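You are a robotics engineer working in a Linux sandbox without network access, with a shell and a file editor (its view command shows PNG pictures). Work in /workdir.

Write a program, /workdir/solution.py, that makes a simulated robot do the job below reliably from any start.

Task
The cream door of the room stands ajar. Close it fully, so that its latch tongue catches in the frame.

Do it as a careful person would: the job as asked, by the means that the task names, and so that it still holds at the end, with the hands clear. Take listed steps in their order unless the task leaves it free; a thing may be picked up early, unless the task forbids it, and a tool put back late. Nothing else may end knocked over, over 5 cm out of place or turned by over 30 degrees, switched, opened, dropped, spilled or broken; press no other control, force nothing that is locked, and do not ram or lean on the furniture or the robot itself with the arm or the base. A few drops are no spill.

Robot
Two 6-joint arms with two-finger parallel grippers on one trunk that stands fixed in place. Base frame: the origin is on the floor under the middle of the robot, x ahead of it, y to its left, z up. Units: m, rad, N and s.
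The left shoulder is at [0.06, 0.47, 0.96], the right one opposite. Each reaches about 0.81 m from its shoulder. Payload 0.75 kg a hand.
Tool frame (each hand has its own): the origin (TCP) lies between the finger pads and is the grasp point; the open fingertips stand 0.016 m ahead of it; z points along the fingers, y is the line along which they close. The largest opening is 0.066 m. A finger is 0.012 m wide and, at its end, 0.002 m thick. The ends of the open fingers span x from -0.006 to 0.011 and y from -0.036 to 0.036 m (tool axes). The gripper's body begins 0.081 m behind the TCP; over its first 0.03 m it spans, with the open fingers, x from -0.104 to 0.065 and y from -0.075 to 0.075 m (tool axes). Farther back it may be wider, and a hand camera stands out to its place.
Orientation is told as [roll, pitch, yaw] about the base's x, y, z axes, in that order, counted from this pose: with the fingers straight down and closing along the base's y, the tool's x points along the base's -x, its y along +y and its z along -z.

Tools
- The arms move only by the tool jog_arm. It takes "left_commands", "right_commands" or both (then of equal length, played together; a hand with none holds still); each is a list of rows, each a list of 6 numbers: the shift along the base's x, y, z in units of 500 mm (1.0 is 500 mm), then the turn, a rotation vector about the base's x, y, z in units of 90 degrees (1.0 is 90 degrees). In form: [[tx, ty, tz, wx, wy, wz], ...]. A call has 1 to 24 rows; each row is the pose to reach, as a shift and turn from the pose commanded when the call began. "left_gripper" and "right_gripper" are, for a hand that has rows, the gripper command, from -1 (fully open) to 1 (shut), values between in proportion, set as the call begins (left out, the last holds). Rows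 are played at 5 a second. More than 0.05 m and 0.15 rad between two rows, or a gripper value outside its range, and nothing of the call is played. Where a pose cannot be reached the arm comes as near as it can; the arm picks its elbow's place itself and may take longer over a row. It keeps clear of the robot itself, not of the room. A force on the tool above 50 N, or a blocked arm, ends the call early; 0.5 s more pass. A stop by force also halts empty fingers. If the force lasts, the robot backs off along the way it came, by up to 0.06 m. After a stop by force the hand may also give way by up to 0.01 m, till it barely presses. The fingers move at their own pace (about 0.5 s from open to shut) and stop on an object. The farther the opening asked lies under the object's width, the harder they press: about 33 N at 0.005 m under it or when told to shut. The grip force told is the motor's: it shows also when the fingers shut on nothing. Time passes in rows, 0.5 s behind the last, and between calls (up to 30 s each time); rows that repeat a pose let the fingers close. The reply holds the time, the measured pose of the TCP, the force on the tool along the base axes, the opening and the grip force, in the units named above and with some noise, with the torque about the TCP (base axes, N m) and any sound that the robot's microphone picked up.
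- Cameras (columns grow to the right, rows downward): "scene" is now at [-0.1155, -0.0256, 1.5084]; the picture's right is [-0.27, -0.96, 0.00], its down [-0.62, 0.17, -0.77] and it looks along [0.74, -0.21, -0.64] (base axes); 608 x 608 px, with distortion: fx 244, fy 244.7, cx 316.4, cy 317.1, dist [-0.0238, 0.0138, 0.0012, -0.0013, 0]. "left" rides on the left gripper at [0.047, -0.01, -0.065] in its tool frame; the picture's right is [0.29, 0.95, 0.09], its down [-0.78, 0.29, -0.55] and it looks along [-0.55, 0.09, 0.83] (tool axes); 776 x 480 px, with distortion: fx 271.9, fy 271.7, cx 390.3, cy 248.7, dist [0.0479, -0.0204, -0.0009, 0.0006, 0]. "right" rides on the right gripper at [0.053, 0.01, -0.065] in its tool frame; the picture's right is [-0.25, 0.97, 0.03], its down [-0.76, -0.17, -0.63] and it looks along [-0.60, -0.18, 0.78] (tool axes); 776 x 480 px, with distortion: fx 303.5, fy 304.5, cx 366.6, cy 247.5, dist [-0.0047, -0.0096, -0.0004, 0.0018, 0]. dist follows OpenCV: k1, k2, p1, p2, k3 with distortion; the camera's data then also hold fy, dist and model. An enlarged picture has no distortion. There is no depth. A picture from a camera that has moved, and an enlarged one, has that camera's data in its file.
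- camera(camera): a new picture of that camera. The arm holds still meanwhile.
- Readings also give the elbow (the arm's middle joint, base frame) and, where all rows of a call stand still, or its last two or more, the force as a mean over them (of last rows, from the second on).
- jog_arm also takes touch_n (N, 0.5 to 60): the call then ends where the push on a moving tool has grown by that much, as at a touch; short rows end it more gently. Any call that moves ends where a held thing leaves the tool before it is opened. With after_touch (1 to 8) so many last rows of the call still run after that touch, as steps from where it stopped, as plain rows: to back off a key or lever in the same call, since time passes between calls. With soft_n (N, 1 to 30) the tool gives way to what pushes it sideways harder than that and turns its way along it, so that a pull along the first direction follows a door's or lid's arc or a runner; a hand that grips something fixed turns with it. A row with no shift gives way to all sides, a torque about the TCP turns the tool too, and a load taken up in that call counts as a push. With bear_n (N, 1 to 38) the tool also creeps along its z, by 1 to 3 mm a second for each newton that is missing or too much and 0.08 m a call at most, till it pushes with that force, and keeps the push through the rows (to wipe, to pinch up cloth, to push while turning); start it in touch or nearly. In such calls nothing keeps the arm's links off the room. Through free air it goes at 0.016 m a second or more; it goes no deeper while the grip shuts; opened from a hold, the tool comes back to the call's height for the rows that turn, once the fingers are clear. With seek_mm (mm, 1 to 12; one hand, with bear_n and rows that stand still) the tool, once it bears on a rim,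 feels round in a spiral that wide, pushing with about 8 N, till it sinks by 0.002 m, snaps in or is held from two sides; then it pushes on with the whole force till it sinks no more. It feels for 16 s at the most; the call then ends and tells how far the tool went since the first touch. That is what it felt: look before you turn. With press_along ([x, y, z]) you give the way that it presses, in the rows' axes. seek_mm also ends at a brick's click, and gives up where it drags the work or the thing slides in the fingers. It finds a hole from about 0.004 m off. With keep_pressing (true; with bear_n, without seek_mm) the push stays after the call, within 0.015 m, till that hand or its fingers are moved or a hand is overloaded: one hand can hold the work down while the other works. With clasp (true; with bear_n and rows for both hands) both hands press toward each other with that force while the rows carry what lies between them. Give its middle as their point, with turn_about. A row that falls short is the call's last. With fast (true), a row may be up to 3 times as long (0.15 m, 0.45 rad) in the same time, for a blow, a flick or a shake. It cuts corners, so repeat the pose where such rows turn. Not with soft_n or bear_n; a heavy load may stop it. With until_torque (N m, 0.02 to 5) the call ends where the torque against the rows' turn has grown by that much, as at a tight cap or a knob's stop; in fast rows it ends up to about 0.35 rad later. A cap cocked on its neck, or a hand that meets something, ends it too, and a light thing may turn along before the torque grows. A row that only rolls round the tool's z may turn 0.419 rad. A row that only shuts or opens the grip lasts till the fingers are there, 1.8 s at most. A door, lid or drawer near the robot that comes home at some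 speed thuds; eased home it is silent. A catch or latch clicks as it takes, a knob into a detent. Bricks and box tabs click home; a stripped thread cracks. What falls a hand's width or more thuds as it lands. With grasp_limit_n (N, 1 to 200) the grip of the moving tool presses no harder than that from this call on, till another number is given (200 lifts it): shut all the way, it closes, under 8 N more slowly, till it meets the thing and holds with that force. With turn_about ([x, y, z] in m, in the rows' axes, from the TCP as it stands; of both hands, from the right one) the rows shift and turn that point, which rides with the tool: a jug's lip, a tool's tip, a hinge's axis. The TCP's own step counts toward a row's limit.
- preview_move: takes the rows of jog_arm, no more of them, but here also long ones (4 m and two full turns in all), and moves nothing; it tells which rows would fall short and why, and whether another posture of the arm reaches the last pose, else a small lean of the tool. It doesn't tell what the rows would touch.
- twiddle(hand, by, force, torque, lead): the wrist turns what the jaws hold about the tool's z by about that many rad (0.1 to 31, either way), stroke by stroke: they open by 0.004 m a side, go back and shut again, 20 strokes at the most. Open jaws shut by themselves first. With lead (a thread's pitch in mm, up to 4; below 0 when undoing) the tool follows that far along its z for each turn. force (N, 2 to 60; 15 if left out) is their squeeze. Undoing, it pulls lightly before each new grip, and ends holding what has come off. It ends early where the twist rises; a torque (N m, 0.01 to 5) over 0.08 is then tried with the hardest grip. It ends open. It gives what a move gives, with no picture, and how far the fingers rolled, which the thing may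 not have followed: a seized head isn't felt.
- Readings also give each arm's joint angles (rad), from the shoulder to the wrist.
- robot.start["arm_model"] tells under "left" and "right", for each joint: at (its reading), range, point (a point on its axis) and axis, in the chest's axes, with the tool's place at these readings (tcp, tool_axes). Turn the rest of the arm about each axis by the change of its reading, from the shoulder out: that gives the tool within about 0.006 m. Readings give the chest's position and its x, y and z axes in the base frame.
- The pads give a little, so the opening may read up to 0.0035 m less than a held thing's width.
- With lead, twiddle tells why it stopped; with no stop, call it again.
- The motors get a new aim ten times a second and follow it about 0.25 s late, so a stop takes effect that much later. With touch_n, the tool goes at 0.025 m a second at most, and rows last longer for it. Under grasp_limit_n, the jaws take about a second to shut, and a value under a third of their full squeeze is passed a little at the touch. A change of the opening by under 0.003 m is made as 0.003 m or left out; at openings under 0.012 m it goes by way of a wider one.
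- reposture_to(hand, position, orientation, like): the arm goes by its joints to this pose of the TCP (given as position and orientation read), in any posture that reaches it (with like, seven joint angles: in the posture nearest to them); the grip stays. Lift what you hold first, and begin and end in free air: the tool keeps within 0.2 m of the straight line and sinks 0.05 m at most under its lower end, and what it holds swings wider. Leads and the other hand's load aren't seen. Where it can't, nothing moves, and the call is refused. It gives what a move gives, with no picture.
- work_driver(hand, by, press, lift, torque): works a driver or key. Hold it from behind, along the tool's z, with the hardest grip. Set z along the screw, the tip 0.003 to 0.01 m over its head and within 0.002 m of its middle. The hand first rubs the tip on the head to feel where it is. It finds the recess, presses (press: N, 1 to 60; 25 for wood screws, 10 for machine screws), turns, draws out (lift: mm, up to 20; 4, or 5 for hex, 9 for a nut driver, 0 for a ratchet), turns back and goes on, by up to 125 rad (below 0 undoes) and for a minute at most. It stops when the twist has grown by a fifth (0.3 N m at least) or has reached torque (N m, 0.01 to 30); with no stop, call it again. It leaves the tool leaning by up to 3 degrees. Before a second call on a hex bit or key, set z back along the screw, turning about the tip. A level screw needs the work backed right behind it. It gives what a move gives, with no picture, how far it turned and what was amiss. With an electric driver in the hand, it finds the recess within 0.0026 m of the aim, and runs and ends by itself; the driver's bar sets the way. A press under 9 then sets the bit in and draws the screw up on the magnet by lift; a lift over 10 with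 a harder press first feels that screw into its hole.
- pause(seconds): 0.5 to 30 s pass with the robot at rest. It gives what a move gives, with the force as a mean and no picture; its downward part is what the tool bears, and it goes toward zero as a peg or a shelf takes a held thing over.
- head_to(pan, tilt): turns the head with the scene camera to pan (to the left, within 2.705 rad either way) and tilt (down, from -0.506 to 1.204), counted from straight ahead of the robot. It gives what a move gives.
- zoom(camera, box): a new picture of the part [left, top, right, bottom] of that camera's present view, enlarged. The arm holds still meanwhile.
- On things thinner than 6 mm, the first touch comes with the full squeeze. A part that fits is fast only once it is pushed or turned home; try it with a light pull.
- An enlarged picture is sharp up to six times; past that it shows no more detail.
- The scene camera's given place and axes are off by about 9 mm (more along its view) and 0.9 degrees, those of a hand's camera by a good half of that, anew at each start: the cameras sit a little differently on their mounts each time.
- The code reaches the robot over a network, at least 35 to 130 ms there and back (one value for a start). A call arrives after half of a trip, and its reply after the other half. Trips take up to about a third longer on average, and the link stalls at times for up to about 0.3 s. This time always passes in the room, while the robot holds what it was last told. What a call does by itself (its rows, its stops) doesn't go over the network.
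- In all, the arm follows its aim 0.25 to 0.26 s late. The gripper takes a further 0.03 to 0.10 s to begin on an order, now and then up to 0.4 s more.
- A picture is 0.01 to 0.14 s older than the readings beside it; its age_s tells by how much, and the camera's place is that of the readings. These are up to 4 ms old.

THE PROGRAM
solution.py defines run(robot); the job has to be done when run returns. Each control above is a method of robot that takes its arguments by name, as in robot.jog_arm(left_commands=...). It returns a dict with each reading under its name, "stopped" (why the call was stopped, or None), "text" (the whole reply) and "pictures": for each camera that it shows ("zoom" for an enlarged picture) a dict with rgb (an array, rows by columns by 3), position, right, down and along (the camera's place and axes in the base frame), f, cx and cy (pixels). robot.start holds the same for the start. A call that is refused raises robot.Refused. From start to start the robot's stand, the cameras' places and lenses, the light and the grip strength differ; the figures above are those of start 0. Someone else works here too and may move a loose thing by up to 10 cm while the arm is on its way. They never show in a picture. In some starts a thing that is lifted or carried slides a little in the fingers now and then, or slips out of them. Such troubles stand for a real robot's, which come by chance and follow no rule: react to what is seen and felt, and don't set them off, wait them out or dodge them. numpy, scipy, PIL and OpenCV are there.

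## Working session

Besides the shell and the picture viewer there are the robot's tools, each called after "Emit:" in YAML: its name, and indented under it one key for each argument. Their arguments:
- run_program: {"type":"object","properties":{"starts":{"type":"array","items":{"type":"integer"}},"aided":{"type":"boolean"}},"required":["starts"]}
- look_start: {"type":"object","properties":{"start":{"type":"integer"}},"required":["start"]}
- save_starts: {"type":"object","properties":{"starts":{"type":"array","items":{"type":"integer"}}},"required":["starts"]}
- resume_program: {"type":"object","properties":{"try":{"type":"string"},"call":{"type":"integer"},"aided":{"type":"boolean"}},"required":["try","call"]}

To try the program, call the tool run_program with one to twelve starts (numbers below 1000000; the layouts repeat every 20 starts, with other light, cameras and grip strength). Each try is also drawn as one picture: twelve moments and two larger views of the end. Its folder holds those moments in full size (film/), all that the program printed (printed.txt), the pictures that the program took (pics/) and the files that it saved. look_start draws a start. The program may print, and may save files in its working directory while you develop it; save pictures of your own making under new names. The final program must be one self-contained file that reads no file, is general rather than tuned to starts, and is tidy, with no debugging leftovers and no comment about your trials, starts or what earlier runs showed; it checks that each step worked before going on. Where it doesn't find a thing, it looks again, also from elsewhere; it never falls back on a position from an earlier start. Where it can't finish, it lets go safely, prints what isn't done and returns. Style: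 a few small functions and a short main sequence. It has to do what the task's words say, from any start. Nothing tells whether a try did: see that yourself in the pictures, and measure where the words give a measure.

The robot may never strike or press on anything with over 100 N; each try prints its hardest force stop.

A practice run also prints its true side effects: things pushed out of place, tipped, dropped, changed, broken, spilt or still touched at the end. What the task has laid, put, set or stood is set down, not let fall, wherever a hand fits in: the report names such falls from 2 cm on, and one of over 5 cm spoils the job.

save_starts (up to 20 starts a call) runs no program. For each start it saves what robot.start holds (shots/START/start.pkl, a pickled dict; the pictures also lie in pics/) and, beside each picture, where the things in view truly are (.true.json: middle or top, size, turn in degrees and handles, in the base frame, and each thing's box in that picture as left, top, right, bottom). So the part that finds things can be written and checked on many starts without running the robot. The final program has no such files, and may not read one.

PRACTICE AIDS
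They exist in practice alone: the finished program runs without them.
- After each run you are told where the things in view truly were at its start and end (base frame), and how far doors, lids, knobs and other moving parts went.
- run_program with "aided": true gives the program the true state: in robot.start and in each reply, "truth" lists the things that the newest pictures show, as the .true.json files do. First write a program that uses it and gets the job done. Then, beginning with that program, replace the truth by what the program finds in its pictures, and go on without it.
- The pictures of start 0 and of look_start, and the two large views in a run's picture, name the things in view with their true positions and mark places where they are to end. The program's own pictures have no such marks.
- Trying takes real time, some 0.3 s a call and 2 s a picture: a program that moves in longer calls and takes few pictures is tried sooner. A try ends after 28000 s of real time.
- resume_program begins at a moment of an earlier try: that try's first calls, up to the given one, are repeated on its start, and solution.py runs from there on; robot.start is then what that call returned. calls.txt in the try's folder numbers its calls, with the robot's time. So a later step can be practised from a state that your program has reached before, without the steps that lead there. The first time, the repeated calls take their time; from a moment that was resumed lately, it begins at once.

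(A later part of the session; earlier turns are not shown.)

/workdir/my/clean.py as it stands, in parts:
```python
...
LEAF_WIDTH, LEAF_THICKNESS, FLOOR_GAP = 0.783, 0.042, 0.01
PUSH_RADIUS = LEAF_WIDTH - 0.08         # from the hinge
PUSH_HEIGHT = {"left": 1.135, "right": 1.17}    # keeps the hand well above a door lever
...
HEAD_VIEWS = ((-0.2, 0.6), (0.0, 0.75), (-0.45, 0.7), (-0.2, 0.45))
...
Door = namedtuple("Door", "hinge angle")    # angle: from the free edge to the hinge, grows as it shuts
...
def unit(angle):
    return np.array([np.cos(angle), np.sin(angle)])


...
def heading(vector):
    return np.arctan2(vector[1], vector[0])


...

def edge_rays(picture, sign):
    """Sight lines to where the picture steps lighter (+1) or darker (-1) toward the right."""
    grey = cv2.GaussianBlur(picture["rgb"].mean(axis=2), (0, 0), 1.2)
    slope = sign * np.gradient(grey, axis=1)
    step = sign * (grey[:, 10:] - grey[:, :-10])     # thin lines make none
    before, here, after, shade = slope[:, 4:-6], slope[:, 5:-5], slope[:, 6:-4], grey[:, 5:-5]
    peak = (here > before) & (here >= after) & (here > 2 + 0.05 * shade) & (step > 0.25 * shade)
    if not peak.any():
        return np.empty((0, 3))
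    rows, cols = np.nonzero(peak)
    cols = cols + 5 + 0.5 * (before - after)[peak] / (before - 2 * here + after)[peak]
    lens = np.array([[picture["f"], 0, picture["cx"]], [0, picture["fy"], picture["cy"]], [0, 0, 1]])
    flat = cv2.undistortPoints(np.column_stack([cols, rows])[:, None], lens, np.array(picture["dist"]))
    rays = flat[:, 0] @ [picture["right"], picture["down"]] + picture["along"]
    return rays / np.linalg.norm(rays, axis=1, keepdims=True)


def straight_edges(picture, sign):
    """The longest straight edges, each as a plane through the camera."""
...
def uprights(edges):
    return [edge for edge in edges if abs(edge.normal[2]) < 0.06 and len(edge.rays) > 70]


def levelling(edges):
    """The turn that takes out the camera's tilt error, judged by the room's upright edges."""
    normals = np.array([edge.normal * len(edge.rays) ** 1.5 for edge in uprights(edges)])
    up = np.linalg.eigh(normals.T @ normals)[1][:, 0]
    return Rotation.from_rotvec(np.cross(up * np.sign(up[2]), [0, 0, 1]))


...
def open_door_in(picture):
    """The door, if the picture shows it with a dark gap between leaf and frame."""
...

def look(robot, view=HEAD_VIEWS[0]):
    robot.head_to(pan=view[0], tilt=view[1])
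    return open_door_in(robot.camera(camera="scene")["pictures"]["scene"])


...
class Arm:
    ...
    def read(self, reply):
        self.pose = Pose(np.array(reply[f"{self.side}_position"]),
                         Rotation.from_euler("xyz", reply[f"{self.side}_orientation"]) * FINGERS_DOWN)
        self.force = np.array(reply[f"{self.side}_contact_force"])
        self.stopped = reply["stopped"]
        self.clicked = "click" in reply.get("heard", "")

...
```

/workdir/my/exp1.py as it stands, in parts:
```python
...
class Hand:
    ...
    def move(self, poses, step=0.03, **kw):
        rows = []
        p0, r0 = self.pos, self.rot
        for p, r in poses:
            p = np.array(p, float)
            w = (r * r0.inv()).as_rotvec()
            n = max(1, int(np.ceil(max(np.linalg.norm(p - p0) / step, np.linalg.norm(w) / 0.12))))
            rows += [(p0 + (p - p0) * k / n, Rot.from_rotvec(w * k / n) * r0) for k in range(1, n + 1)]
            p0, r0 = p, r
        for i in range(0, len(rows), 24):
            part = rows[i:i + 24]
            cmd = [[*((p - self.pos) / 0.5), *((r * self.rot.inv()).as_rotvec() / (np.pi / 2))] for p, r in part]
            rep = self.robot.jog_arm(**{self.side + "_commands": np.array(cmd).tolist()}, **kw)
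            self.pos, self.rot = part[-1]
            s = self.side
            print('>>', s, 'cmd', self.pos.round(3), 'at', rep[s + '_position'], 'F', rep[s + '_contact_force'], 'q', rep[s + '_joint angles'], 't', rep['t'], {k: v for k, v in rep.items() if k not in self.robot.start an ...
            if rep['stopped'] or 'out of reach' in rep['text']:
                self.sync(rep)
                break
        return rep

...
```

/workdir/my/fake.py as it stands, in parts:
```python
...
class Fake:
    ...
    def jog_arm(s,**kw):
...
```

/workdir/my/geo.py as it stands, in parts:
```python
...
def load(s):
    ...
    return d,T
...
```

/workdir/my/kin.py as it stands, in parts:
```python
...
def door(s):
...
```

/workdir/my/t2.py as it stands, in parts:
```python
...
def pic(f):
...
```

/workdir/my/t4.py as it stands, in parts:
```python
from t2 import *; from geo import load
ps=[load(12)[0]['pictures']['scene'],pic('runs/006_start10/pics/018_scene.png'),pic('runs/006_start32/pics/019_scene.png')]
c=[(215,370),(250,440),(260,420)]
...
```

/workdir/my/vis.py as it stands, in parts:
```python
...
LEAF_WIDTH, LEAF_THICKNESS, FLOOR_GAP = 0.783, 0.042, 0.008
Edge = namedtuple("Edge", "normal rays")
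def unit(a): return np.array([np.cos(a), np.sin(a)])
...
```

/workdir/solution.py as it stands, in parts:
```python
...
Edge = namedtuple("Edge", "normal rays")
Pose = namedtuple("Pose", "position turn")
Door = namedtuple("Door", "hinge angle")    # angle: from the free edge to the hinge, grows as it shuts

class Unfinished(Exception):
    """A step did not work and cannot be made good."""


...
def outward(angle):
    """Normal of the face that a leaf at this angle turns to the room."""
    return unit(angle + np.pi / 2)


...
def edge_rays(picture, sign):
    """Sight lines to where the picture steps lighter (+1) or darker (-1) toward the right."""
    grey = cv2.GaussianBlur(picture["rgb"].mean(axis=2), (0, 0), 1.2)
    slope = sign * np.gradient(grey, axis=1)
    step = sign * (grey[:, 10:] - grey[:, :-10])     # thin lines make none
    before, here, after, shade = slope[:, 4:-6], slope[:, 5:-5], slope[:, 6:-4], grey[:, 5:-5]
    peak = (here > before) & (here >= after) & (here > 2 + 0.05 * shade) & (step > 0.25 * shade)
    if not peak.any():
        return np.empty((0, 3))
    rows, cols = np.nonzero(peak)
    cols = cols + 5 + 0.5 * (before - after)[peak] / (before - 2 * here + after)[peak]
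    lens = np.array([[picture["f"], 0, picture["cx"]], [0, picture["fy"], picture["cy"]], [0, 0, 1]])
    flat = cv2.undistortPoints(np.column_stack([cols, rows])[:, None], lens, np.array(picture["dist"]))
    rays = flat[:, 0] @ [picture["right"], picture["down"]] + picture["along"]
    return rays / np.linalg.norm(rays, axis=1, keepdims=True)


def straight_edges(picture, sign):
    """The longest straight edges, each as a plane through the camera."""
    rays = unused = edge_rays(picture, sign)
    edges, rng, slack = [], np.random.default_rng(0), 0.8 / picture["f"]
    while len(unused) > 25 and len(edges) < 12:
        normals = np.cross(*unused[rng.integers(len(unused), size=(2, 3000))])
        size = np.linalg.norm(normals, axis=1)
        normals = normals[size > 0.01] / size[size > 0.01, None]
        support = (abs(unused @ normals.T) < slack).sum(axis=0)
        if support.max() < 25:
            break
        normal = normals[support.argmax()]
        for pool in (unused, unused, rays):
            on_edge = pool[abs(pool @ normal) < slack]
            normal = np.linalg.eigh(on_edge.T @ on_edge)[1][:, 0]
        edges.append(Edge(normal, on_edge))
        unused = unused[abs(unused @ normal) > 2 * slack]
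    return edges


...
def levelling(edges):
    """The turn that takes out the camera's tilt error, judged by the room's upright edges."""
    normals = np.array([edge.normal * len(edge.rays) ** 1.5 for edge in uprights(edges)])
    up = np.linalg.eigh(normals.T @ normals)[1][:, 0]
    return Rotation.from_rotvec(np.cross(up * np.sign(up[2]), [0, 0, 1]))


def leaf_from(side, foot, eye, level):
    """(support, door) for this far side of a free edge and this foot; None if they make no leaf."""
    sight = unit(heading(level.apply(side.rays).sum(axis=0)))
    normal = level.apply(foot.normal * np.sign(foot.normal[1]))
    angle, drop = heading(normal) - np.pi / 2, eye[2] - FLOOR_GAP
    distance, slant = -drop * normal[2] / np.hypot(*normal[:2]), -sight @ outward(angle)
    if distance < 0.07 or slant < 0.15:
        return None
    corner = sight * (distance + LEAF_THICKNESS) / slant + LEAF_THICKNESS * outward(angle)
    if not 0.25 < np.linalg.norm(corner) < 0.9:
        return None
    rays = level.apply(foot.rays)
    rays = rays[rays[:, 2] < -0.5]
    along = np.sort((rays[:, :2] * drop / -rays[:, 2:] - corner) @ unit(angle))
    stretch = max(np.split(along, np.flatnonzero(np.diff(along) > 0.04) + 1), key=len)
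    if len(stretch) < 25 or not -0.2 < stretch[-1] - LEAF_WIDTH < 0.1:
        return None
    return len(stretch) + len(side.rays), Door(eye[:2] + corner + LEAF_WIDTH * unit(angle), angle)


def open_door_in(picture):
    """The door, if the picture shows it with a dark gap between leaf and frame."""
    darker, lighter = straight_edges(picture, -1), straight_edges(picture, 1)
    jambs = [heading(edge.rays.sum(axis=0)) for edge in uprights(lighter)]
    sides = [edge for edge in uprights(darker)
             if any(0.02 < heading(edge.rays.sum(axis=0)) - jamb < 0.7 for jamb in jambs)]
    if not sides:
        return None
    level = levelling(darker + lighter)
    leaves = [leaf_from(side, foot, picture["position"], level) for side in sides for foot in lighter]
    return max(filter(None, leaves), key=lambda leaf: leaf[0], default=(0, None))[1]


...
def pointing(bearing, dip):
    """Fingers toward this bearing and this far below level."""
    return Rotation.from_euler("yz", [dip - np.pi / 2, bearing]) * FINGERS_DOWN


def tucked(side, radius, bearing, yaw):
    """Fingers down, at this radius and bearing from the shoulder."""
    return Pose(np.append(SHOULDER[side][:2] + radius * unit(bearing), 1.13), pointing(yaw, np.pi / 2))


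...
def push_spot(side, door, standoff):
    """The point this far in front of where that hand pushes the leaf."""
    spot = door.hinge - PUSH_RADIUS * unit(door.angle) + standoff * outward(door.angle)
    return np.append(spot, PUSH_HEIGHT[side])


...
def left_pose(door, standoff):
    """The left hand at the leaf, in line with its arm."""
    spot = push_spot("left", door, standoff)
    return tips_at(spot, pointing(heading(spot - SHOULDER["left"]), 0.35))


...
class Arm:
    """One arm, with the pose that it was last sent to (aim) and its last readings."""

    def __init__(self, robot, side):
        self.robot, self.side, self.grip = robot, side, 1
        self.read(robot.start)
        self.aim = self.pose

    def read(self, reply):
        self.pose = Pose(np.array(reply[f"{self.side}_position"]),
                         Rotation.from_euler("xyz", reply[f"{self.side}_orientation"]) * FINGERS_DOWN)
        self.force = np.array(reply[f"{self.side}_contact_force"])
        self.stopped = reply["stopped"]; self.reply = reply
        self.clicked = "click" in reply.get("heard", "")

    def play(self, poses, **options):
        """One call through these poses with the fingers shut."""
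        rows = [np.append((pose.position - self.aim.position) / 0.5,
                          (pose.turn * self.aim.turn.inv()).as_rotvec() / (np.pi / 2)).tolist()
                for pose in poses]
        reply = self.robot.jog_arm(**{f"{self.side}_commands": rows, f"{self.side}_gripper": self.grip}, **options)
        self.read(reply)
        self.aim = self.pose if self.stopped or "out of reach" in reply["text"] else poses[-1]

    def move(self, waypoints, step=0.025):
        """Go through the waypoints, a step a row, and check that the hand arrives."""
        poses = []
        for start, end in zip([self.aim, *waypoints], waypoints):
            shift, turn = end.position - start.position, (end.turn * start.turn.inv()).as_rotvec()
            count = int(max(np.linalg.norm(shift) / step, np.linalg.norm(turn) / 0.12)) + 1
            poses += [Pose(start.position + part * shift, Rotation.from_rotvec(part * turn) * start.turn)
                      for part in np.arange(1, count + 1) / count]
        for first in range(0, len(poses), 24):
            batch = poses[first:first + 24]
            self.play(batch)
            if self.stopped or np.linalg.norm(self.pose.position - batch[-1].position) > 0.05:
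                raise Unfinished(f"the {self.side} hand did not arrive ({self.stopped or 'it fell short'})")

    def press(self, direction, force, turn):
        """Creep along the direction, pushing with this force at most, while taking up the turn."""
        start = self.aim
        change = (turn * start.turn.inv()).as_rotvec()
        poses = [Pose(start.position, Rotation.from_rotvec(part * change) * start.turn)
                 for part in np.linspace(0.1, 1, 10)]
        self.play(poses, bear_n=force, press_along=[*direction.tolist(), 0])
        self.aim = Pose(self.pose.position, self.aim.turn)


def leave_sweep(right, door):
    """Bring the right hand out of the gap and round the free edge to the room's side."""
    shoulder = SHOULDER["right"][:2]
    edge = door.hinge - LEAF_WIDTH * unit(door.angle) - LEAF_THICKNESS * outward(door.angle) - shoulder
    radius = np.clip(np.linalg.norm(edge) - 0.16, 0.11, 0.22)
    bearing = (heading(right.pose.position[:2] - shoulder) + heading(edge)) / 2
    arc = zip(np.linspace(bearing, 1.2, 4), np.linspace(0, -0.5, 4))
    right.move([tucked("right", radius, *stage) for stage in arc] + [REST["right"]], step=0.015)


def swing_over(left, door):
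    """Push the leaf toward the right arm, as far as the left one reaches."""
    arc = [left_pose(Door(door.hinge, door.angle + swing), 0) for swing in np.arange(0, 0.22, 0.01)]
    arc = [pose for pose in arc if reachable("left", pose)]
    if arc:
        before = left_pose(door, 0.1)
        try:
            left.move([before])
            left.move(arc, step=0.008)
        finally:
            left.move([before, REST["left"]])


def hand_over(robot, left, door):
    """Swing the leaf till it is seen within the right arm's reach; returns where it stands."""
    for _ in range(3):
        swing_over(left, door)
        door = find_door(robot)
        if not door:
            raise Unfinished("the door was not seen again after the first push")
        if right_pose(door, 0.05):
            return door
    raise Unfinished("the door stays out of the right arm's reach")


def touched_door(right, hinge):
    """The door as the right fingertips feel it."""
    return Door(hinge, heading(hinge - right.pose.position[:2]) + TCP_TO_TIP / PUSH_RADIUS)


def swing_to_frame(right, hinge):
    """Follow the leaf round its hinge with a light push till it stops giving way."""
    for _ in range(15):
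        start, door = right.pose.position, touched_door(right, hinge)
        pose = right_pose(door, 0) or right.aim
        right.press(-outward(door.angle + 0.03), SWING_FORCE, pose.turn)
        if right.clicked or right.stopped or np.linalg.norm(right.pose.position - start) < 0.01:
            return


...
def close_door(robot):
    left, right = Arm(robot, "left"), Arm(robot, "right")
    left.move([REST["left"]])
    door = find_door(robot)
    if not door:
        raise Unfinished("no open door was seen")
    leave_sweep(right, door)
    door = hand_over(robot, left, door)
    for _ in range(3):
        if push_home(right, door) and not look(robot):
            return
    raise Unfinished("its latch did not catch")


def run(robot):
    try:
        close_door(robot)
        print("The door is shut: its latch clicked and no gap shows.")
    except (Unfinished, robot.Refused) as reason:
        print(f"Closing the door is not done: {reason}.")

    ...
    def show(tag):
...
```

```bash
cd /workdir && cat my/t2.py my/kin.py my/geo.py; ls runs/010_start7 runs/010_start7/pics; cat shots/7/pics/*scene.true.json | head -60; cat runs/013_start30/printed.txt | grep -v "^r " | cut -c1-250
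```

```text
import sys,json,glob,cv2,numpy as np
import clean as sol
def pic(f):
    p=json.load(open(f[:-4]+'.json')); p={k:(np.array(v) if isinstance(v,list) else v) for k,v in p.items()}; p['rgb']=cv2.imread(f)[:,:,::-1]; return p
def draw(p,k=2):
    im=cv2.resize(p['rgb'][:,:,::-1],None,fx=k,fy=k); rng=np.random.default_rng(1)
    K=np.array([[p['f'],0,p['cx']],[0,p['fy'],p['cy']],[0,0,1]]); R=np.array([p['right'],p['down'],p['along']])
    for s in(-1,1):
        for e in sol.straight_edges(p,s):
            c=(255,int(rng.integers(255)),0) if s<0 else (0,int(rng.integers(255)),255)
            for u in cv2.projectPoints(e.rays@R.T,np.zeros(3),np.zeros(3),K,p['dist'])[0][:,0]: cv2.circle(im,tuple(((u+.5)*k).astype(int).tolist()),1,c,-1)
    return im
if __name__=='__main__':
    src=open('my/clean.py').read().replace('    if len(stretch) < 30','    print("  ",round(np.degrees(heading(sight))),round(np.degrees(angle),1),len(along),len(stretch),stretch[[0,-1]].round(2) if len(stretch) else 0,along[[0,-1]].round(2) if len(along) else 0)\n    if len(stretch) < 30')
    ns={}; exec(src,ns)
    ims=[]
    for f in [sorted(glob.glob(f'runs/006_start{s}/pics/*scene.png'))[1] for s in (0,10)]:
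        p=pic(f); print(f,p['position']); print(ns['open_door_in'](p)); ims.append(draw(p)[200:1100,150:1000])
    cv2.imwrite('my/a.png',np.hstack(ims))
import numpy as np
from geo import load
S={'left':np.array([.06,.47,.96]),'right':np.array([.06,-.47,.96])}
L1,L2,L3=.3059,.3,.2
def unit(a): return np.array([np.cos(a),np.sin(a)])
def ik(side,p,z):
    W=p-L3*z; d=W-S[side]; phi=np.arctan2(d[1],d[0]); r=np.hypot(*d[:2]); D=np.linalg.norm(d)
    Dc=min(D,L1+L2-1e-4)
    el=np.arctan2(d[2],r)+np.arccos((L1**2+Dc**2-L2**2)/(2*L1*Dc))
    E=S[side]+L1*np.array([*(np.cos(el)*unit(phi)),np.sin(el)])
    f=(W-E)/np.linalg.norm(W-E)
    return dict(W=W,E=E,D=D,bend=np.arccos(np.clip(f@z,-1,1)),phi=phi,r=r,el=el)
def door(s):
    d,T=load(s)
    H=np.array(T['door']['pivot'][:2]);L=np.array(T['door lever']['pivot'][:2])
    a=np.arctan2(*(H-L)[::-1]);return H,a,a+np.radians(25)
if __name__=='__main__':
  for s in range(20):
    H,a,w=door(s)
    o='%2d L'%s
    for deg in [20,17,14,11]:
        g=w-np.radians(deg); tip=np.array([*(H-.70*unit(g)+.02*unit(g+np.pi/2)),1.13])
        hd=np.arctan2(*(tip-S['left'])[1::-1]); dip=.3
        z=np.array([*(np.cos(dip)*unit(hd)),-np.sin(dip)])
        k=ik('left',tip-.016*z,z); o+=' %d:%.3f/%.2f'%(deg,k['D'],k['bend'])
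    o+='  R'
    for deg in [20,17,14,11]:
        g=w-np.radians(deg); tip=np.array([*(H-.70*unit(g)+.06*unit(g+np.pi/2)),1.15])
        hd=g-np.radians(55); dip=0
        z=np.array([*(np.cos(dip)*unit(hd)),-np.sin(dip)])
        k=ik('right',tip-.016*z,z); o+=' %d:%.3f/%.2f'%(deg,k['D'],k['bend'])
    print(o)
import pickle,numpy as np,json,sys,os
def load(s):
    d=pickle.load(open(f'/workdir/shots/{s}/start.pkl','rb'))
    t=json.load(open(f'/workdir/shots/{s}/pics/000_scene.true.json'))
    T={x['name']:x for x in t['things']}
    return d,T
if __name__=='__main__':
  S=np.array([.06,-.47])
  for s in sorted(map(int,os.listdir('shots')),key=lambda s:(s%20,s)):
    d,T=load(s)
    H=np.array(T['door']['pivot'][:2]);L=np.array(T['door lever']['pivot'][:2])
    u=(L-H)/np.linalg.norm(L-H); a=np.arctan2(-u[1],-u[0]); w=a+np.radians(T['door']['now'])
    E=H+.78*u; uw=-np.array([np.cos(w),np.sin(w)]); nw=np.array([-np.sin(w),np.cos(w)])
    P=np.array(d['right_position'][:2])
    print(s,H,'z%.3f a %.1f now %.0f len %.3f'%(T['door']['pivot'][2],np.degrees(a),T['door']['now'],np.linalg.norm(L-H)),'edge r %.3f hd %.0f'%(np.linalg.norm(E-S),np.degrees(np.arctan2(*(E-S)[::-1]))),'wall %.3f along %.3f'%((S-H)@nw,(S-H)@uw-.78),'hand r %.2f hd %.0f'%(np.linalg.norm(P-S),np.degrees(np.arctan2(*(P-S)[::-1]))),'yaw',d['right_orientation'][2],d['left_orientation'][2])
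runs/010_start7:
calls.txt
film
film.png
pics
printed.txt
solution.py

runs/010_start7/pics:
000_left.json
000_left.png
000_right.json
000_right.png
000_scene.json
000_scene.png
003_scene.json
003_scene.png
014_scene.json
014_scene.png
041_scene.json
041_scene.png
{"time_s": 0.0, "things": [{"name": "door", "centre": [0.716, 0.137, 1.005], "handles": [[0.434, 0.101, 0.984]], "moves": "turns", "axis": [0.0, 0.0, -1.0], "pivot": [1.065, 0.317, 1.006], "now": 25.0, "shut_open": [0.0, 100.0], "box": [115, -17, 290, 373]}, {"name": "door lever", "centre": [0.451, 0.021, 1.026], "handles": [[0.448, 0.105, 1.028]], "moves": "turns", "axis": [-0.4, 0.91, 0.0], "pivot": [0.407, 0.023, 1.026], "now": -0.0, "shut_open": [0.0, 40.0], "box": [220, 225, 284, 264]}]}before [ 0.589 -0.094  1.025] [ 0.594 -0.113  1.023] [-17.1 -20.7   1.5] [0.07, 0.09, -0.21] 0.066 [0.895, 0.913, 0.0, 0.909, -1.639, 1.337, 0.258] None None False [1.5, -0.0]
at [ 0.638 -0.144  1.025] [ 0.647 -0.163  1.011] [11.  13.7 -1.6] [0.04, -0.02, -0.44] 0.066 [0.768, 0.916, 0.0, 0.937, -1.677, 1.211, 0.278] None None False [1.5, -0.0]
held [ 0.638 -0.144  1.025] [ 0.647 -0.163  1.028] [5.1 6.1 5.4] [-0.06, -0.08, -0.35] 0.0087 [0.766, 0.899, 0.0, 0.93, -1.696, 1.21, 0.278] None None False [1.5, -0.0]
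(0.2, 0) [ 0.637 -0.144  1.012] [ 0.647 -0.163  1.022] [14.2 12.8  6.2] [0.36, -0.32, -0.81] 0.0087 [0.764, 0.89, 0.0, 0.932, -1.634, 1.192, 0.103] None None False [1.5, 7.0]
(0.4, 0) [ 0.634 -0.147  1.   ] [ 0.645 -0.165  1.01 ] [9.6 5.  6.2] [0.35, -0.19, -1.16] 0.0087 [0.764, 0.89, 0.0, 0.923, -1.557, 1.187, -0.12] None None False [1.5, 18.4]
(0.6, 0) [ 0.63  -0.151  0.988] [ 0.642 -0.166  1.   ] [21.7 14.4  5.8] [0.41, -0.3, -0.41] 0.0087 [0.766, 0.885, 0.0, 0.923, -1.487, 1.19, -0.332] None None False [1.6, 29.3]
(0.75, 0) [ 0.626 -0.156  0.981] [ 0.638 -0.168  0.993] [25.3 16.6  7.3] [0.45, -0.17, -0.31] 0.0087 [0.77, 0.885, 0.0, 0.922, -1.44, 1.204, -0.487] None None False [1.8, 37.4]
(0.75, 0.015) [ 0.636 -0.166  0.981] [ 0.64  -0.169  0.992] [ 8.6 13.   6.3] [0.35, -0.35, -0.34] 0.0087 [0.764, 0.883, 0.0, 0.922, -1.433, 1.197, -0.497] None None False [1.6, 37.6]
(0.75, 0.035) [ 0.65  -0.181  0.981] [ 0.652 -0.183  0.992] [-9.3 -0.7  5.4] [0.31, -0.58, -0.6] 0.0087 [0.731, 0.883, 0.0, 0.916, -1.424, 1.169, -0.504] click None False [-0.0, 37.5]
(0.4, 0.035) [ 0.659 -0.172  1.   ] [ 0.658 -0.178  1.01 ] [-12.8   2.2   6.7] [0.59, -0.41, 0.36] 0.0087 [0.731, 0.883, 0.0, 0.923, -1.541, 1.145, -0.127] None None False [-0.0, 17.9]
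(0, 0.035) [ 0.663 -0.169  1.025] [ 0.66  -0.176  1.027] [-21.7  -1.6   5. ] [-0.12, 0.45, 1.2] 0.0087 [0.731, 0.887, 0.0, 0.941, -1.682, 1.157, 0.267] thud None False [-0.0, -0.0]
open [ 0.652 -0.158  1.025] [ 0.659 -0.176  1.028] [0.  0.3 0. ] [0.12, 0.13, 0.12] 0.066 [0.733, 0.887, 0.0, 0.941, -1.691, 1.166, 0.276] None None False [-0.0, -0.0]
away [ 0.589 -0.094  1.025] [ 0.6   -0.114  1.024] [-16.3 -22.5   0.7] [-0.05, -0.02, 0.44] 0.066 [0.887, 0.918, 0.0, 0.899, -1.646, 1.319, 0.251] None None False [-0.0, -0.0]
```

```bash
cd /workdir && cp my/clean.py my/clean_push_only.py && python3 - <<'EOF'
s=open('my/clean.py').read()
s=s.replace('''def look(robot, view=HEAD_VIEWS[0]):''','''def lever_in(picture, door):
    """The lever's pivot on the leaf's face, found by its dark back plate; None if that doesn't show."""
    radius, height = np.meshgrid(np.arange(0.55, 0.85, FACE_GRID), np.arange(0.75, 1.3, FACE_GRID))
    face = np.dstack([door.hinge - radius[..., None] * unit(door.angle), height])
    level = levelling(straight_edges(picture, -1) + straight_edges(picture, 1))
    axes = level.apply([picture["right"], picture["down"], picture["along"]])
    pixels = cv2.projectPoints((face - picture["position"]).reshape(-1, 3) @ axes.T,
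                               np.zeros(3), np.zeros(3), *lens(picture))[0]
    grey = cv2.remap(picture["rgb"].mean(axis=2), pixels.reshape(*height.shape, 2).astype("float32"),
                     None, cv2.INTER_LINEAR)
    width, length = (round(size / FACE_GRID) for size in PLATE_SIZE)
    shade = cv2.blur(grey, (width, length)) / (cv2.blur(grey, (width + 16, length + 16)) + 1)
    darkest = np.unravel_index(shade.argmin(), shade.shape)
    return face[darkest] + [0, 0, PIVOT_RISE], shade.min(), grey, level


def look(robot, view=HEAD_VIEWS[0]):''')
s=s.replace('''    lens = np.array([[picture["f"], 0, picture["cx"]], [0, picture["fy"], picture["cy"]], [0, 0, 1]])
    flat = cv2.undistortPoints(np.column_stack([cols, rows])[:, None], lens, np.array(picture["dist"]))
''','''    flat = cv2.undistortPoints(np.column_stack([cols, rows])[:, None], *lens(picture))
''')
s=s.replace('''def edge_rays(picture, sign):''','''def lens(picture):
    matrix = [[picture["f"], 0, picture["cx"]], [0, picture["fy"], picture["cy"]], [0, 0, 1]]
    return np.array(matrix), np.array(picture["dist"])


def edge_rays(picture, sign):''')
s=s.replace('''PUSH_RADIUS = LEAF''','''PLATE_SIZE, PIVOT_RISE, FACE_GRID = (0.04, 0.15), 0.025, 0.002
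PUSH_RADIUS = LEAF''',1)
open('my/clean.py','w').write(s)
EOF
cat > my/t6.py <<'EOF'
from t2 import *; from geo import load; from kin import door; import re,warnings
ims=[]
for r in sorted(glob.glob('runs/008_*')+glob.glob('runs/010_*')):
    n=int(r.split('start')[1]); H,a,w=door(n); T=load(n)[1]
    p=pic(sorted(glob.glob(r+'/pics/*scene.png'))[-1])
    if sol.open_door_in(p): print(r,'open'); continue
    d=sol.Door(H,w)
    ups=sol.uprights(sol.straight_edges(p,-1)+sol.straight_edges(p,1))
    try: piv,sh,g,lv=sol.lever_in(p,d)
    except Exception as e: print(r,len(ups),e); continue
    print(r,[(len(u.rays),round(np.degrees(sol.heading(u.rays.sum(0))))) for u in ups],'rad %.3f dz %.3f shade %.2f'%(np.linalg.norm(piv[:2]-H),piv[2]-T['door lever']['pivot'][2],sh),np.degrees(lv.as_rotvec()).round(1))
    ims.append(g[::-1])
top=np.hstack(ims).astype('uint8'); 
cv2.imwrite('my/a.png',top); cv2.imwrite('my/m0.png',p['rgb'][:,:,::-1])
EOF
python3 my/t6.py
```

```text
runs/008_start0 [(294, -43), (200, 25), (89, 9), (80, 28), (248, 12)] rad 0.736 dz 0.022 shade 0.64 [ 0.4  0.2 -0. ]
runs/008_start10 [(319, -32), (204, 29), (79, 14), (77, 32), (247, 17)] rad 0.716 dz 0.017 shade 0.66 [ 0.1 -0.6  0. ]
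runs/008_start19 [(344, -40), (218, -48), (189, 20), (94, 24), (238, 8)] rad 0.718 dz -0.003 shade 0.63 [ 0.2  0.1 -0. ]
runs/008_start3 [(392, -33), (203, 14), (140, 30), (112, 34), (324, 18), (102, 14)] rad 0.728 dz 0.008 shade 0.65 [-1.2 -0.1  0. ]
runs/008_start52 [(255, 19), (234, 0), (216, -47), (182, -52), (128, 23), (329, 4), (256, -48), (139, -1)] rad 0.712 dz -0.084 shade 0.67 [-0.2 -0.1  0. ]
runs/008_start7 open
runs/010_start10 [(319, -32), (203, 29), (80, 14), (77, 32), (247, 17)] rad 0.716 dz 0.017 shade 0.68 [ 0.1 -0.6  0. ]
runs/010_start172 [(273, -52), (204, 20), (195, -47), (151, -60), (112, 1), (101, 24), (260, 5), (252, -48)] rad 0.700 dz -0.066 shade 0.68 [-0.7 -0.4  0. ]
runs/010_start30 open
runs/010_start7 [(362, -34), (168, 31), (165, 16), (106, 34), (95, -26), (294, 19), (113, 15), (72, -27)] rad 0.726 dz 0.009 shade 0.61 [ 0.3  0.9 -0. ]
```

View /workdir/my/a.png

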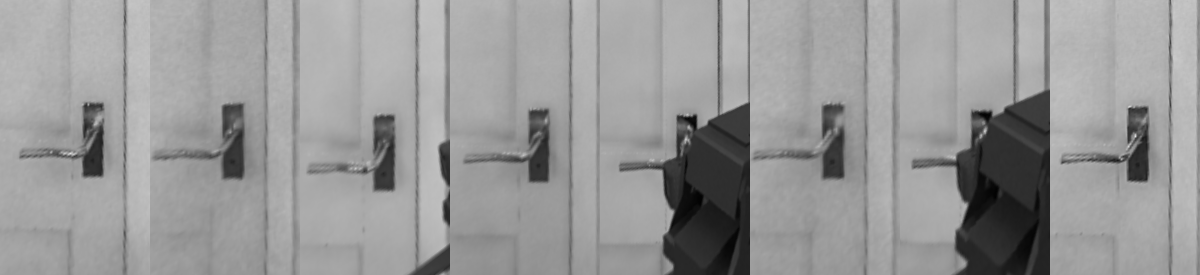

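```bash
cd /workdir && python3 -c "
import cv2,glob,numpy as np
f=lambda r:cv2.imread(sorted(glob.glob('runs/'+r+'/pics/*scene.png'))[-1])
cv2.imwrite('my/m0.png',np.hstack([f('010_start172'),f('010_start10')]))"
```

```text
(no output)
```

View /workdir/my/m0.png

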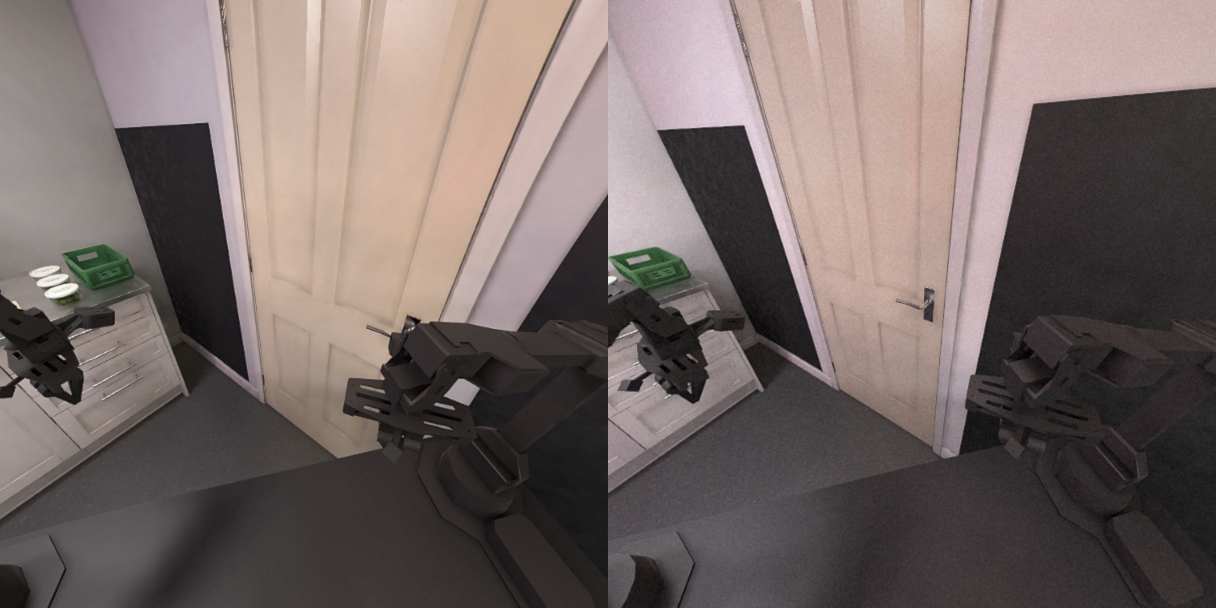

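```bash
cd /workdir && for s in 7 10; do grep -v "^l " runs/010_start$s/printed.txt | awk '/^r 12/{n=0;f=1} f&&/^r  /{n++} /click/{print n, $0; exit}' | cut -c1-120; done
cat > my/clean.py <<'EOF'
"""Close the door that stands ajar so that its latch catches.

The leaf opens toward the robot and swings shut from left to right, so the left
fingertips start it and the right fingertips press it home. A latch too stiff for
that is drawn back by the door's lever. The head camera locates the leaf from its
free edge against the dark doorway and from its foot on the floor.
"""
from collections import namedtuple

import cv2
import numpy as np
from scipy.spatial.transform import Rotation

LEAF_WIDTH, LEAF_THICKNESS, FLOOR_GAP = 0.783, 0.042, 0.01
PLATE_SIZE, PIVOT_RISE = (0.04, 0.15), 0.025    # the lever's back plate; the pivot over its middle
LEVER_GRIP, LEVER_GAP = 0.06, 0.04              # the fingertips from the pivot and from the leaf
PUSH_RADIUS = LEAF_WIDTH - 0.08                 # from the hinge
PUSH_HEIGHT = {"left": 1.135, "right": 1.17}    # keeps the hand well above a door lever
SWING_FORCE, LATCH_FORCE, LEVER_FORCE = 12, 40, 16      # N at most
LATCH_STEP, SEATING_STEPS = 0.0025, 4           # so many more steps follow the click
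MOST_LAG = 0.035                                # of the hand behind its aim while it pushes
SIDEWAYS_GIVE = 0.00005                         # m a step for each N along the leaf

SHOULDER = {"left": np.array([0.06, 0.47, 0.96]), "right": np.array([0.06, -0.47, 0.96])}
WRIST_TO_TCP, TCP_TO_TIP = 0.2, 0.016
WRIST_REACH, WRIST_BEND = 0.585, 2.05           # a little inside the joints' limits
FINGERS_DOWN = Rotation.from_matrix(np.diag([-1.0, 1.0, -1.0]))
OPEN, SHUT = -1, 1
HEAD_VIEWS = ((-0.2, 0.6), (0.0, 0.75), (-0.45, 0.7), (-0.2, 0.45))

Edge = namedtuple("Edge", "normal rays")
Pose = namedtuple("Pose", "position turn")
Door = namedtuple("Door", "hinge angle")    # angle: from the free edge to the hinge, grows as it shuts


class Unfinished(Exception):
    """A step did not work and cannot be made good."""


def unit(angle):
    return np.array([np.cos(angle), np.sin(angle)])


def outward(angle):
    """Normal of the face that a leaf at this angle turns to the room."""
    return unit(angle + np.pi / 2)


def heading(vector):
    return np.arctan2(vector[1], vector[0])


# ---------------------------------------------------------------- seeing

def lens(picture):
    matrix = [[picture["f"], 0, picture["cx"]], [0, picture["fy"], picture["cy"]], [0, 0, 1]]
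    return np.array(matrix), np.array(picture["dist"])


def edge_rays(picture, sign):
    """Sight lines to where the picture steps lighter (+1) or darker (-1) toward the right."""
    grey = cv2.GaussianBlur(picture["rgb"].mean(axis=2), (0, 0), 1.2)
    slope = sign * np.gradient(grey, axis=1)
    step = sign * (grey[:, 10:] - grey[:, :-10])     # thin lines make none
    before, here, after, shade = slope[:, 4:-6], slope[:, 5:-5], slope[:, 6:-4], grey[:, 5:-5]
    peak = (here > before) & (here >= after) & (here > 2 + 0.05 * shade) & (step > 0.25 * shade)
    if not peak.any():
        return np.empty((0, 3))
    rows, cols = np.nonzero(peak)
    cols = cols + 5 + 0.5 * (before - after)[peak] / (before - 2 * here + after)[peak]
    flat = cv2.undistortPoints(np.column_stack([cols, rows])[:, None], *lens(picture))
    rays = flat[:, 0] @ [picture["right"], picture["down"]] + picture["along"]
    return rays / np.linalg.norm(rays, axis=1, keepdims=True)


def straight_edges(picture, sign):
    """The longest straight edges, each as a plane through the camera."""
    rays = unused = edge_rays(picture, sign)
    edges, rng, slack = [], np.random.default_rng(0), 0.8 / picture["f"]
    while len(unused) > 25 and len(edges) < 12:
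        normals = np.cross(*unused[rng.integers(len(unused), size=(2, 3000))])
        size = np.linalg.norm(normals, axis=1)
        normals = normals[size > 0.01] / size[size > 0.01, None]
        support = (abs(unused @ normals.T) < slack).sum(axis=0)
        if support.max() < 25:
            break
        normal = normals[support.argmax()]
        for pool in (unused, unused, rays):
            on_edge = pool[abs(pool @ normal) < slack]
            normal = np.linalg.eigh(on_edge.T @ on_edge)[1][:, 0]
        edges.append(Edge(normal, on_edge))
        unused = unused[abs(unused @ normal) > 2 * slack]
    return edges


def uprights(edges):
    return [edge for edge in edges if abs(edge.normal[2]) < 0.06 and len(edge.rays) > 70]


def levelling(edges):
    """The turn that takes out the camera's tilt error, judged by the room's upright edges."""
    normals = np.array([edge.normal * len(edge.rays) ** 1.5 for edge in uprights(edges)])
    if len(normals) < 2:
        return Rotation.identity()
    up = np.linalg.eigh(normals.T @ normals)[1][:, 0]
    return Rotation.from_rotvec(np.cross(up * np.sign(up[2]), [0, 0, 1]))


def leaf_from(side, foot, eye, level):
    """(support, door) for this far side of a free edge and this foot; None if they make no leaf."""
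    sight = unit(heading(level.apply(side.rays).sum(axis=0)))
    normal = level.apply(foot.normal * np.sign(foot.normal[1]))
    angle, drop = heading(normal) - np.pi / 2, eye[2] - FLOOR_GAP
    distance, slant = -drop * normal[2] / np.hypot(*normal[:2]), -sight @ outward(angle)
    if distance < 0.07 or slant < 0.15:
        return None
    corner = sight * (distance + LEAF_THICKNESS) / slant + LEAF_THICKNESS * outward(angle)
    if not 0.25 < np.linalg.norm(corner) < 0.9:
        return None
    rays = level.apply(foot.rays)
    rays = rays[rays[:, 2] < -0.5]
    along = np.sort((rays[:, :2] * drop / -rays[:, 2:] - corner) @ unit(angle))
    stretch = max(np.split(along, np.flatnonzero(np.diff(along) > 0.04) + 1), key=len)
    if len(stretch) < 25 or not -0.2 < stretch[-1] - LEAF_WIDTH < 0.1:
        return None
    return len(stretch) + len(side.rays), Door(eye[:2] + corner + LEAF_WIDTH * unit(angle), angle)


def open_door_in(picture):
    """The door, if the picture shows it with a dark gap between leaf and frame."""
    darker, lighter = straight_edges(picture, -1), straight_edges(picture, 1)
    jambs = [heading(edge.rays.sum(axis=0)) for edge in uprights(lighter)]
    sides = [edge for edge in uprights(darker)
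             if any(0.02 < heading(edge.rays.sum(axis=0)) - jamb < 0.7 for jamb in jambs)]
    level = levelling(darker + lighter)
    leaves = [leaf_from(side, foot, picture["position"], level) for side in sides for foot in lighter]
    return max(filter(None, leaves), key=lambda leaf: leaf[0], default=(0, None))[1]


def brightness_at(picture, grid):
    """How light the picture shows each point of a grid in the room."""
    level = levelling(straight_edges(picture, -1) + straight_edges(picture, 1))
    axes = level.apply([picture["right"], picture["down"], picture["along"]])
    seen = (grid - picture["position"]).reshape(-1, 3) @ axes.T
    pixels = cv2.projectPoints(seen, np.zeros(3), np.zeros(3), *lens(picture))[0]
    pixels = pixels.reshape(*grid.shape[:2], 2).astype(np.float32)
    return cv2.remap(picture["rgb"].mean(axis=2), pixels, None, cv2.INTER_LINEAR)


def lever_in(picture, door, cell=0.002):
    """The lever's pivot on the leaf, if its back plate shows dark with a lighter face all round."""
    radius, height = np.meshgrid(np.arange(0.55, 0.85, cell), np.arange(0.7, 1.3, cell))
    face = np.dstack([door.hinge - radius[..., None] * unit(door.angle), height])
    cols, rows = (round(size / cell) for size in PLATE_SIZE)
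    inside = cv2.blur(brightness_at(picture, face), (cols, rows)) + 1
    beside = [np.roll(inside, shift, (0, 1)) for shift in ((rows, 0), (-rows, 0), (0, cols), (0, -cols))]
    shade = np.where(inside < 0.75 * np.min(beside, axis=0), inside, np.inf)
    if np.isinf(shade.min()):
        return None
    return face.reshape(-1, 3)[shade.argmin()] + [0, 0, PIVOT_RISE]


def look(robot, view=HEAD_VIEWS[0]):
    robot.head_to(pan=view[0], tilt=view[1])
    return robot.camera(camera="scene")["pictures"]["scene"]


def find(robot, name, locate):
    """What locate makes of the first view that shows the thing."""
    for view in HEAD_VIEWS:
        found = locate(look(robot, view))
        if found is not None:
            return found
    raise Unfinished(f"{name} was not seen")


# ---------------------------------------------------------------- poses

def pointing(bearing, dip):
    """Fingers toward this bearing and this far below level."""
    return Rotation.from_euler("yz", [dip - np.pi / 2, bearing]) * FINGERS_DOWN


def tucked(side, radius, bearing, yaw):
    """Fingers down, at this radius and bearing from the shoulder."""
    return Pose(np.append(SHOULDER[side][:2] + radius * unit(bearing), 1.13), pointing(yaw, np.pi / 2))


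REST = {"left": tucked("left", 0.25, -0.7, -0.7), "right": tucked("right", 0.27, 1.6, -0.5)}
OUT_OF_VIEW = tucked("right", 0.15, 1.6, -0.5)


def shifted(pose, shift):
    return Pose(pose.position + np.append(shift, 0), pose.turn)


def turned(pose, pivot, door, angle):
    """The pose carried round the lever's pivot, downward for an angle over zero."""
    turn = Rotation.from_rotvec(np.append(angle * outward(door.angle), 0))
    return Pose(pivot + turn.apply(pose.position - pivot), turn * pose.turn)


def push_spot(side, door, standoff):
    """The point this far in front of where that hand pushes the leaf."""
    spot = door.hinge - PUSH_RADIUS * unit(door.angle) + standoff * outward(door.angle)
    return np.append(spot, PUSH_HEIGHT[side])


def tips_at(spot, turn):
    return Pose(spot - turn.apply([0, 0, TCP_TO_TIP]), turn)


def reachable(side, pose):
    fingers = pose.turn.apply([0, 0, 1])
    wrist = pose.position - WRIST_TO_TCP * fingers - SHOULDER[side]
    return np.linalg.norm(wrist) < WRIST_REACH and abs(heading(wrist) - heading(fingers)) < WRIST_BEND


def square_to(door, spot):
    """The right fingertips at the spot, as square to the leaf as the arm allows; None if out of reach."""
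    poses = (tips_at(spot, pointing(door.angle - np.pi / 2 + slant, 0))
             for slant in np.radians(np.arange(0, 46, 3)))
    return next((pose for pose in poses if reachable("right", pose)), None)


def left_pose(door, standoff):
    """The left hand at the leaf, in line with its arm."""
    spot = push_spot("left", door, standoff)
    return tips_at(spot, pointing(heading(spot - SHOULDER["left"]), 0.35))


def right_pose(door, standoff):
    return square_to(door, push_spot("right", door, standoff))


def lever_pose(door, pivot, standoff):
    """The right hand this far short of the lever, with one finger over it and one under it."""
    offset = LEVER_GRIP * unit(door.angle) + (LEVER_GAP + standoff) * outward(door.angle)
    pose = square_to(door, pivot + np.append(offset, 0))
    if not pose:
        raise Unfinished("the lever is out of reach")
    return Pose(pose.position, pose.turn * Rotation.from_euler("z", -np.pi / 2))


# ---------------------------------------------------------------- moving

class Arm:
    """One arm, with the pose that it was last sent to (aim) and its last readings."""

    def __init__(self, robot, side):
        self.robot, self.side, self.grip, self.clicked = robot, side, SHUT, False
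        self.read(robot.start)
        self.aim = self.pose

    def read(self, reply):
        self.pose = Pose(np.array(reply[f"{self.side}_position"]),
                         Rotation.from_euler("xyz", reply[f"{self.side}_orientation"]) * FINGERS_DOWN)
        self.force = np.array(reply[f"{self.side}_contact_force"])
        self.opening = reply[f"{self.side}_grip_width"]
        self.stopped = reply["stopped"]
        self.clicked |= "click" in reply.get("heard", "")

    def play(self, poses, **options):
        """One call through these poses."""
        rows = [np.append((pose.position - self.aim.position) / 0.5,
                          (pose.turn * self.aim.turn.inv()).as_rotvec() / (np.pi / 2)).tolist()
                for pose in poses]
        reply = self.robot.jog_arm(**{f"{self.side}_commands": rows, f"{self.side}_gripper": self.grip}, **options)
        self.read(reply)
        self.aim = self.pose if self.stopped or "out of reach" in reply["text"] else poses[-1]

    def move(self, waypoints, step=0.02):
        """Go through the waypoints, a step a row, and check that the hand arrives."""
        poses = []
        for start, end in zip([self.aim, *waypoints], waypoints):
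            shift, turn = end.position - start.position, (end.turn * start.turn.inv()).as_rotvec()
            count = int(max(np.linalg.norm(shift) / step, np.linalg.norm(turn) / 0.12)) + 1
            poses += [Pose(start.position + part * shift, Rotation.from_rotvec(part * turn) * start.turn)
                      for part in np.arange(1, count + 1) / count]
        for first in range(0, len(poses), 24):
            batch = poses[first:first + 24]
            self.play(batch)
            if self.stopped or np.linalg.norm(self.pose.position - batch[-1].position) > 0.05:
                raise Unfinished(f"the {self.side} hand did not arrive ({self.stopped or 'it fell short'})")

    def settle(self):
        """Count further moves from where the hand has come to rest."""
        self.aim = Pose(self.pose.position, self.aim.turn)

    def press(self, direction, force, turn):
        """Creep along the direction, pushing with this force at most, while taking up the turn."""
        start = self.aim
        change = (turn * start.turn.inv()).as_rotvec()
        poses = [Pose(start.position, Rotation.from_rotvec(part * change) * start.turn)
                 for part in np.linspace(0.1, 1, 10)]
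        self.play(poses, bear_n=force, press_along=[*direction.tolist(), 0])
        self.settle()

    def set_grip(self, grip):
        self.grip = grip
        self.play([self.aim] * 5)


def leave_sweep(right, door):
    """Bring the right hand out of the gap and round the free edge to the room's side."""
    shoulder = SHOULDER["right"][:2]
    edge = door.hinge - LEAF_WIDTH * unit(door.angle) - LEAF_THICKNESS * outward(door.angle) - shoulder
    radius = np.clip(np.linalg.norm(edge) - 0.16, 0.11, 0.22)
    bearing = (heading(right.pose.position[:2] - shoulder) + heading(edge)) / 2
    arc = zip(np.linspace(bearing, 1.2, 4), np.linspace(0, -0.5, 4))
    right.move([tucked("right", radius, *stage) for stage in arc] + [REST["right"]], step=0.015)


def swing_over(left, door):
    """Push the leaf toward the right arm, as far as the left one reaches."""
    arc = [left_pose(Door(door.hinge, door.angle + swing), 0) for swing in np.arange(0, 0.22, 0.01)]
    arc = [pose for pose in arc if reachable("left", pose)]
    if arc:
        before = left_pose(door, 0.1)
        try:
            left.move([before])
            left.move(arc, step=0.008)
        finally:
            left.move([before, REST["left"]])


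def hand_over(robot, left, door):
    """Swing the leaf till it is seen within the right arm's reach; returns where it stands."""
    for _ in range(3):
        swing_over(left, door)
        door = find(robot, "the half-closed door", open_door_in)
        if right_pose(door, 0.05):
            return door
    raise Unfinished("the door stays out of the right arm's reach")


def touched_door(right, hinge):
    """The door as the right fingertips feel it."""
    return Door(hinge, heading(hinge - right.pose.position[:2]) + TCP_TO_TIP / PUSH_RADIUS)


def swing_to_frame(right, hinge):
    """Follow the leaf round its hinge with a light push till it stops giving way."""
    for _ in range(15):
        start, door = right.pose.position, touched_door(right, hinge)
        pose = right_pose(door, 0) or right.aim
        right.press(-outward(door.angle + 0.03), SWING_FORCE, pose.turn)
        if right.clicked or right.stopped or np.linalg.norm(right.pose.position - start) < 0.01:
            return


def press_latch(right, door):
    """Push on in small steps till the leaf is seated past the latch's click or the push gets hard."""
    along, out, seating = unit(door.angle), outward(door.angle), SEATING_STEPS
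    for _ in range(60):
        lag = (right.pose.position - right.aim.position)[:2] @ out
        if not seating or lag > MOST_LAG or right.force[:2] @ out > LATCH_FORCE:
            return
        seating -= right.clicked
        give = SIDEWAYS_GIVE * (right.force[:2] @ along) * along
        right.play([shifted(right.aim, give + LATCH_STEP * (-out - 0.25 * along))])
        if right.stopped:
            return


def push_home(right, door):
    """Push the leaf shut with the right fingertips and take them away; returns where it was last felt."""
    before = right_pose(door, 0.05)
    approach = Pose(shifted(before, -0.12 * unit(door.angle)).position, pointing(-0.3, 0.6))
    try:
        right.move([approach, before])
        swing_to_frame(right, door.hinge)
        door = touched_door(right, door.hinge)
        press_latch(right, door)
        right.move([shifted(right.aim, 0.08 * outward(door.angle + 0.15))], step=0.015)
    finally:
        right.move([approach, REST["right"]])
    right.settle()
    return door


def ease_home(right, door, pivot):
    """Press the held lever to its stop, bring the leaf home and let the lever up again."""
    start = right.aim
    for angle in np.arange(0.1, 1.0, 0.1):
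        right.move([turned(start, pivot, door, angle)])
        if right.force[2] > LEVER_FORCE:
            break
    press_latch(right, door)
    right.move([turned(right.aim, pivot, door, -part * angle) for part in np.linspace(0, 1, 20)])


def shut_by_lever(robot, right, door):
    """Take hold of the lever, shut the leaf with the latch drawn back, and let go."""
    right.move([OUT_OF_VIEW])
    pivot = find(robot, "the lever", lambda picture: lever_in(picture, door))
    before = lever_pose(door, pivot, 0.08)
    try:
        right.move([REST["right"], before])
        right.set_grip(OPEN)
        for depth in (0.04, 0.08):
            right.settle()
            right.move([shifted(before, -depth * outward(door.angle))], step=0.008)
        right.set_grip(SHUT)
        if right.opening > 0.004:
            ease_home(right, door, pivot)
    finally:
        right.move([Pose(right.pose.position, right.aim.turn)])
        right.set_grip(OPEN)
        right.move([before, REST["right"]])
        right.set_grip(SHUT)


def close_door(robot):
    left, right = Arm(robot, "left"), Arm(robot, "right")
    left.move([REST["left"]])
    door = find(robot, "the open door", open_door_in)
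    leave_sweep(right, door)
    door = hand_over(robot, left, door)
    for _ in range(3):
        right.clicked = False
        at_frame = push_home(right, door)
        if not right.clicked:
            shut_by_lever(robot, right, at_frame)
        if right.clicked and not open_door_in(look(robot)):
            return
    raise Unfinished("its latch did not catch")


def run(robot):
    try:
        close_door(robot)
        print("The door is shut: its latch clicked and no gap shows.")
    except (Unfinished, robot.Refused) as reason:
        print(f"Closing the door is not done: {reason}.")
EOF
python3 - <<'EOF'
import numpy as np
u=lambda a:np.array([np.cos(a),np.sin(a)]);o=lambda a:u(a+np.pi/2)
a=.7;print(-o(a-.25), -o(a)-.25*u(a))
EOF
cat > my/t6.py <<'EOF'
from t2 import *; from geo import load; from kin import door; import re,warnings
for r in sorted(glob.glob('runs/008_*')+glob.glob('runs/010_*')):
    n=int(r.split('start')[1]); H,a,w=door(n); T=load(n)[1]
    p=pic(sorted(glob.glob(r+'/pics/*scene.png'))[-1])
    if sol.open_door_in(p): print(r,'open'); continue
    piv=sol.lever_in(p,sol.Door(H,w))
    print(r,piv is not None and 'rad %.3f dz %.3f'%(np.linalg.norm(piv[:2]-H),piv[2]-T['door lever']['pivot'][2]))
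EOF
python3 my/t6.py
```

```text
10 r  [0.584, -0.206, 1.167] F [-5, 16, 6] 53.3 ('heard', 'click')
5 r  [0.645, -0.211, 1.167] F [-3, -3, -2] 53.5 ('heard', 'click') ('stops so far', '1, the hardest at 50 N') ('stopped 
[ 0.43496553 -0.9004471 ] [ 0.45300714 -0.92589661]
runs/008_start0 rad 0.736 dz 0.022
runs/008_start10 rad 0.716 dz 0.017
runs/008_start19 rad 0.848 dz -0.265
runs/008_start3 rad 0.728 dz 0.006
runs/008_start52 False
runs/008_start7 open
runs/010_start10 rad 0.716 dz 0.017
runs/010_start172 rad 0.722 dz -0.062
runs/010_start30 open
runs/010_start7 rad 0.726 dz 0.009
```

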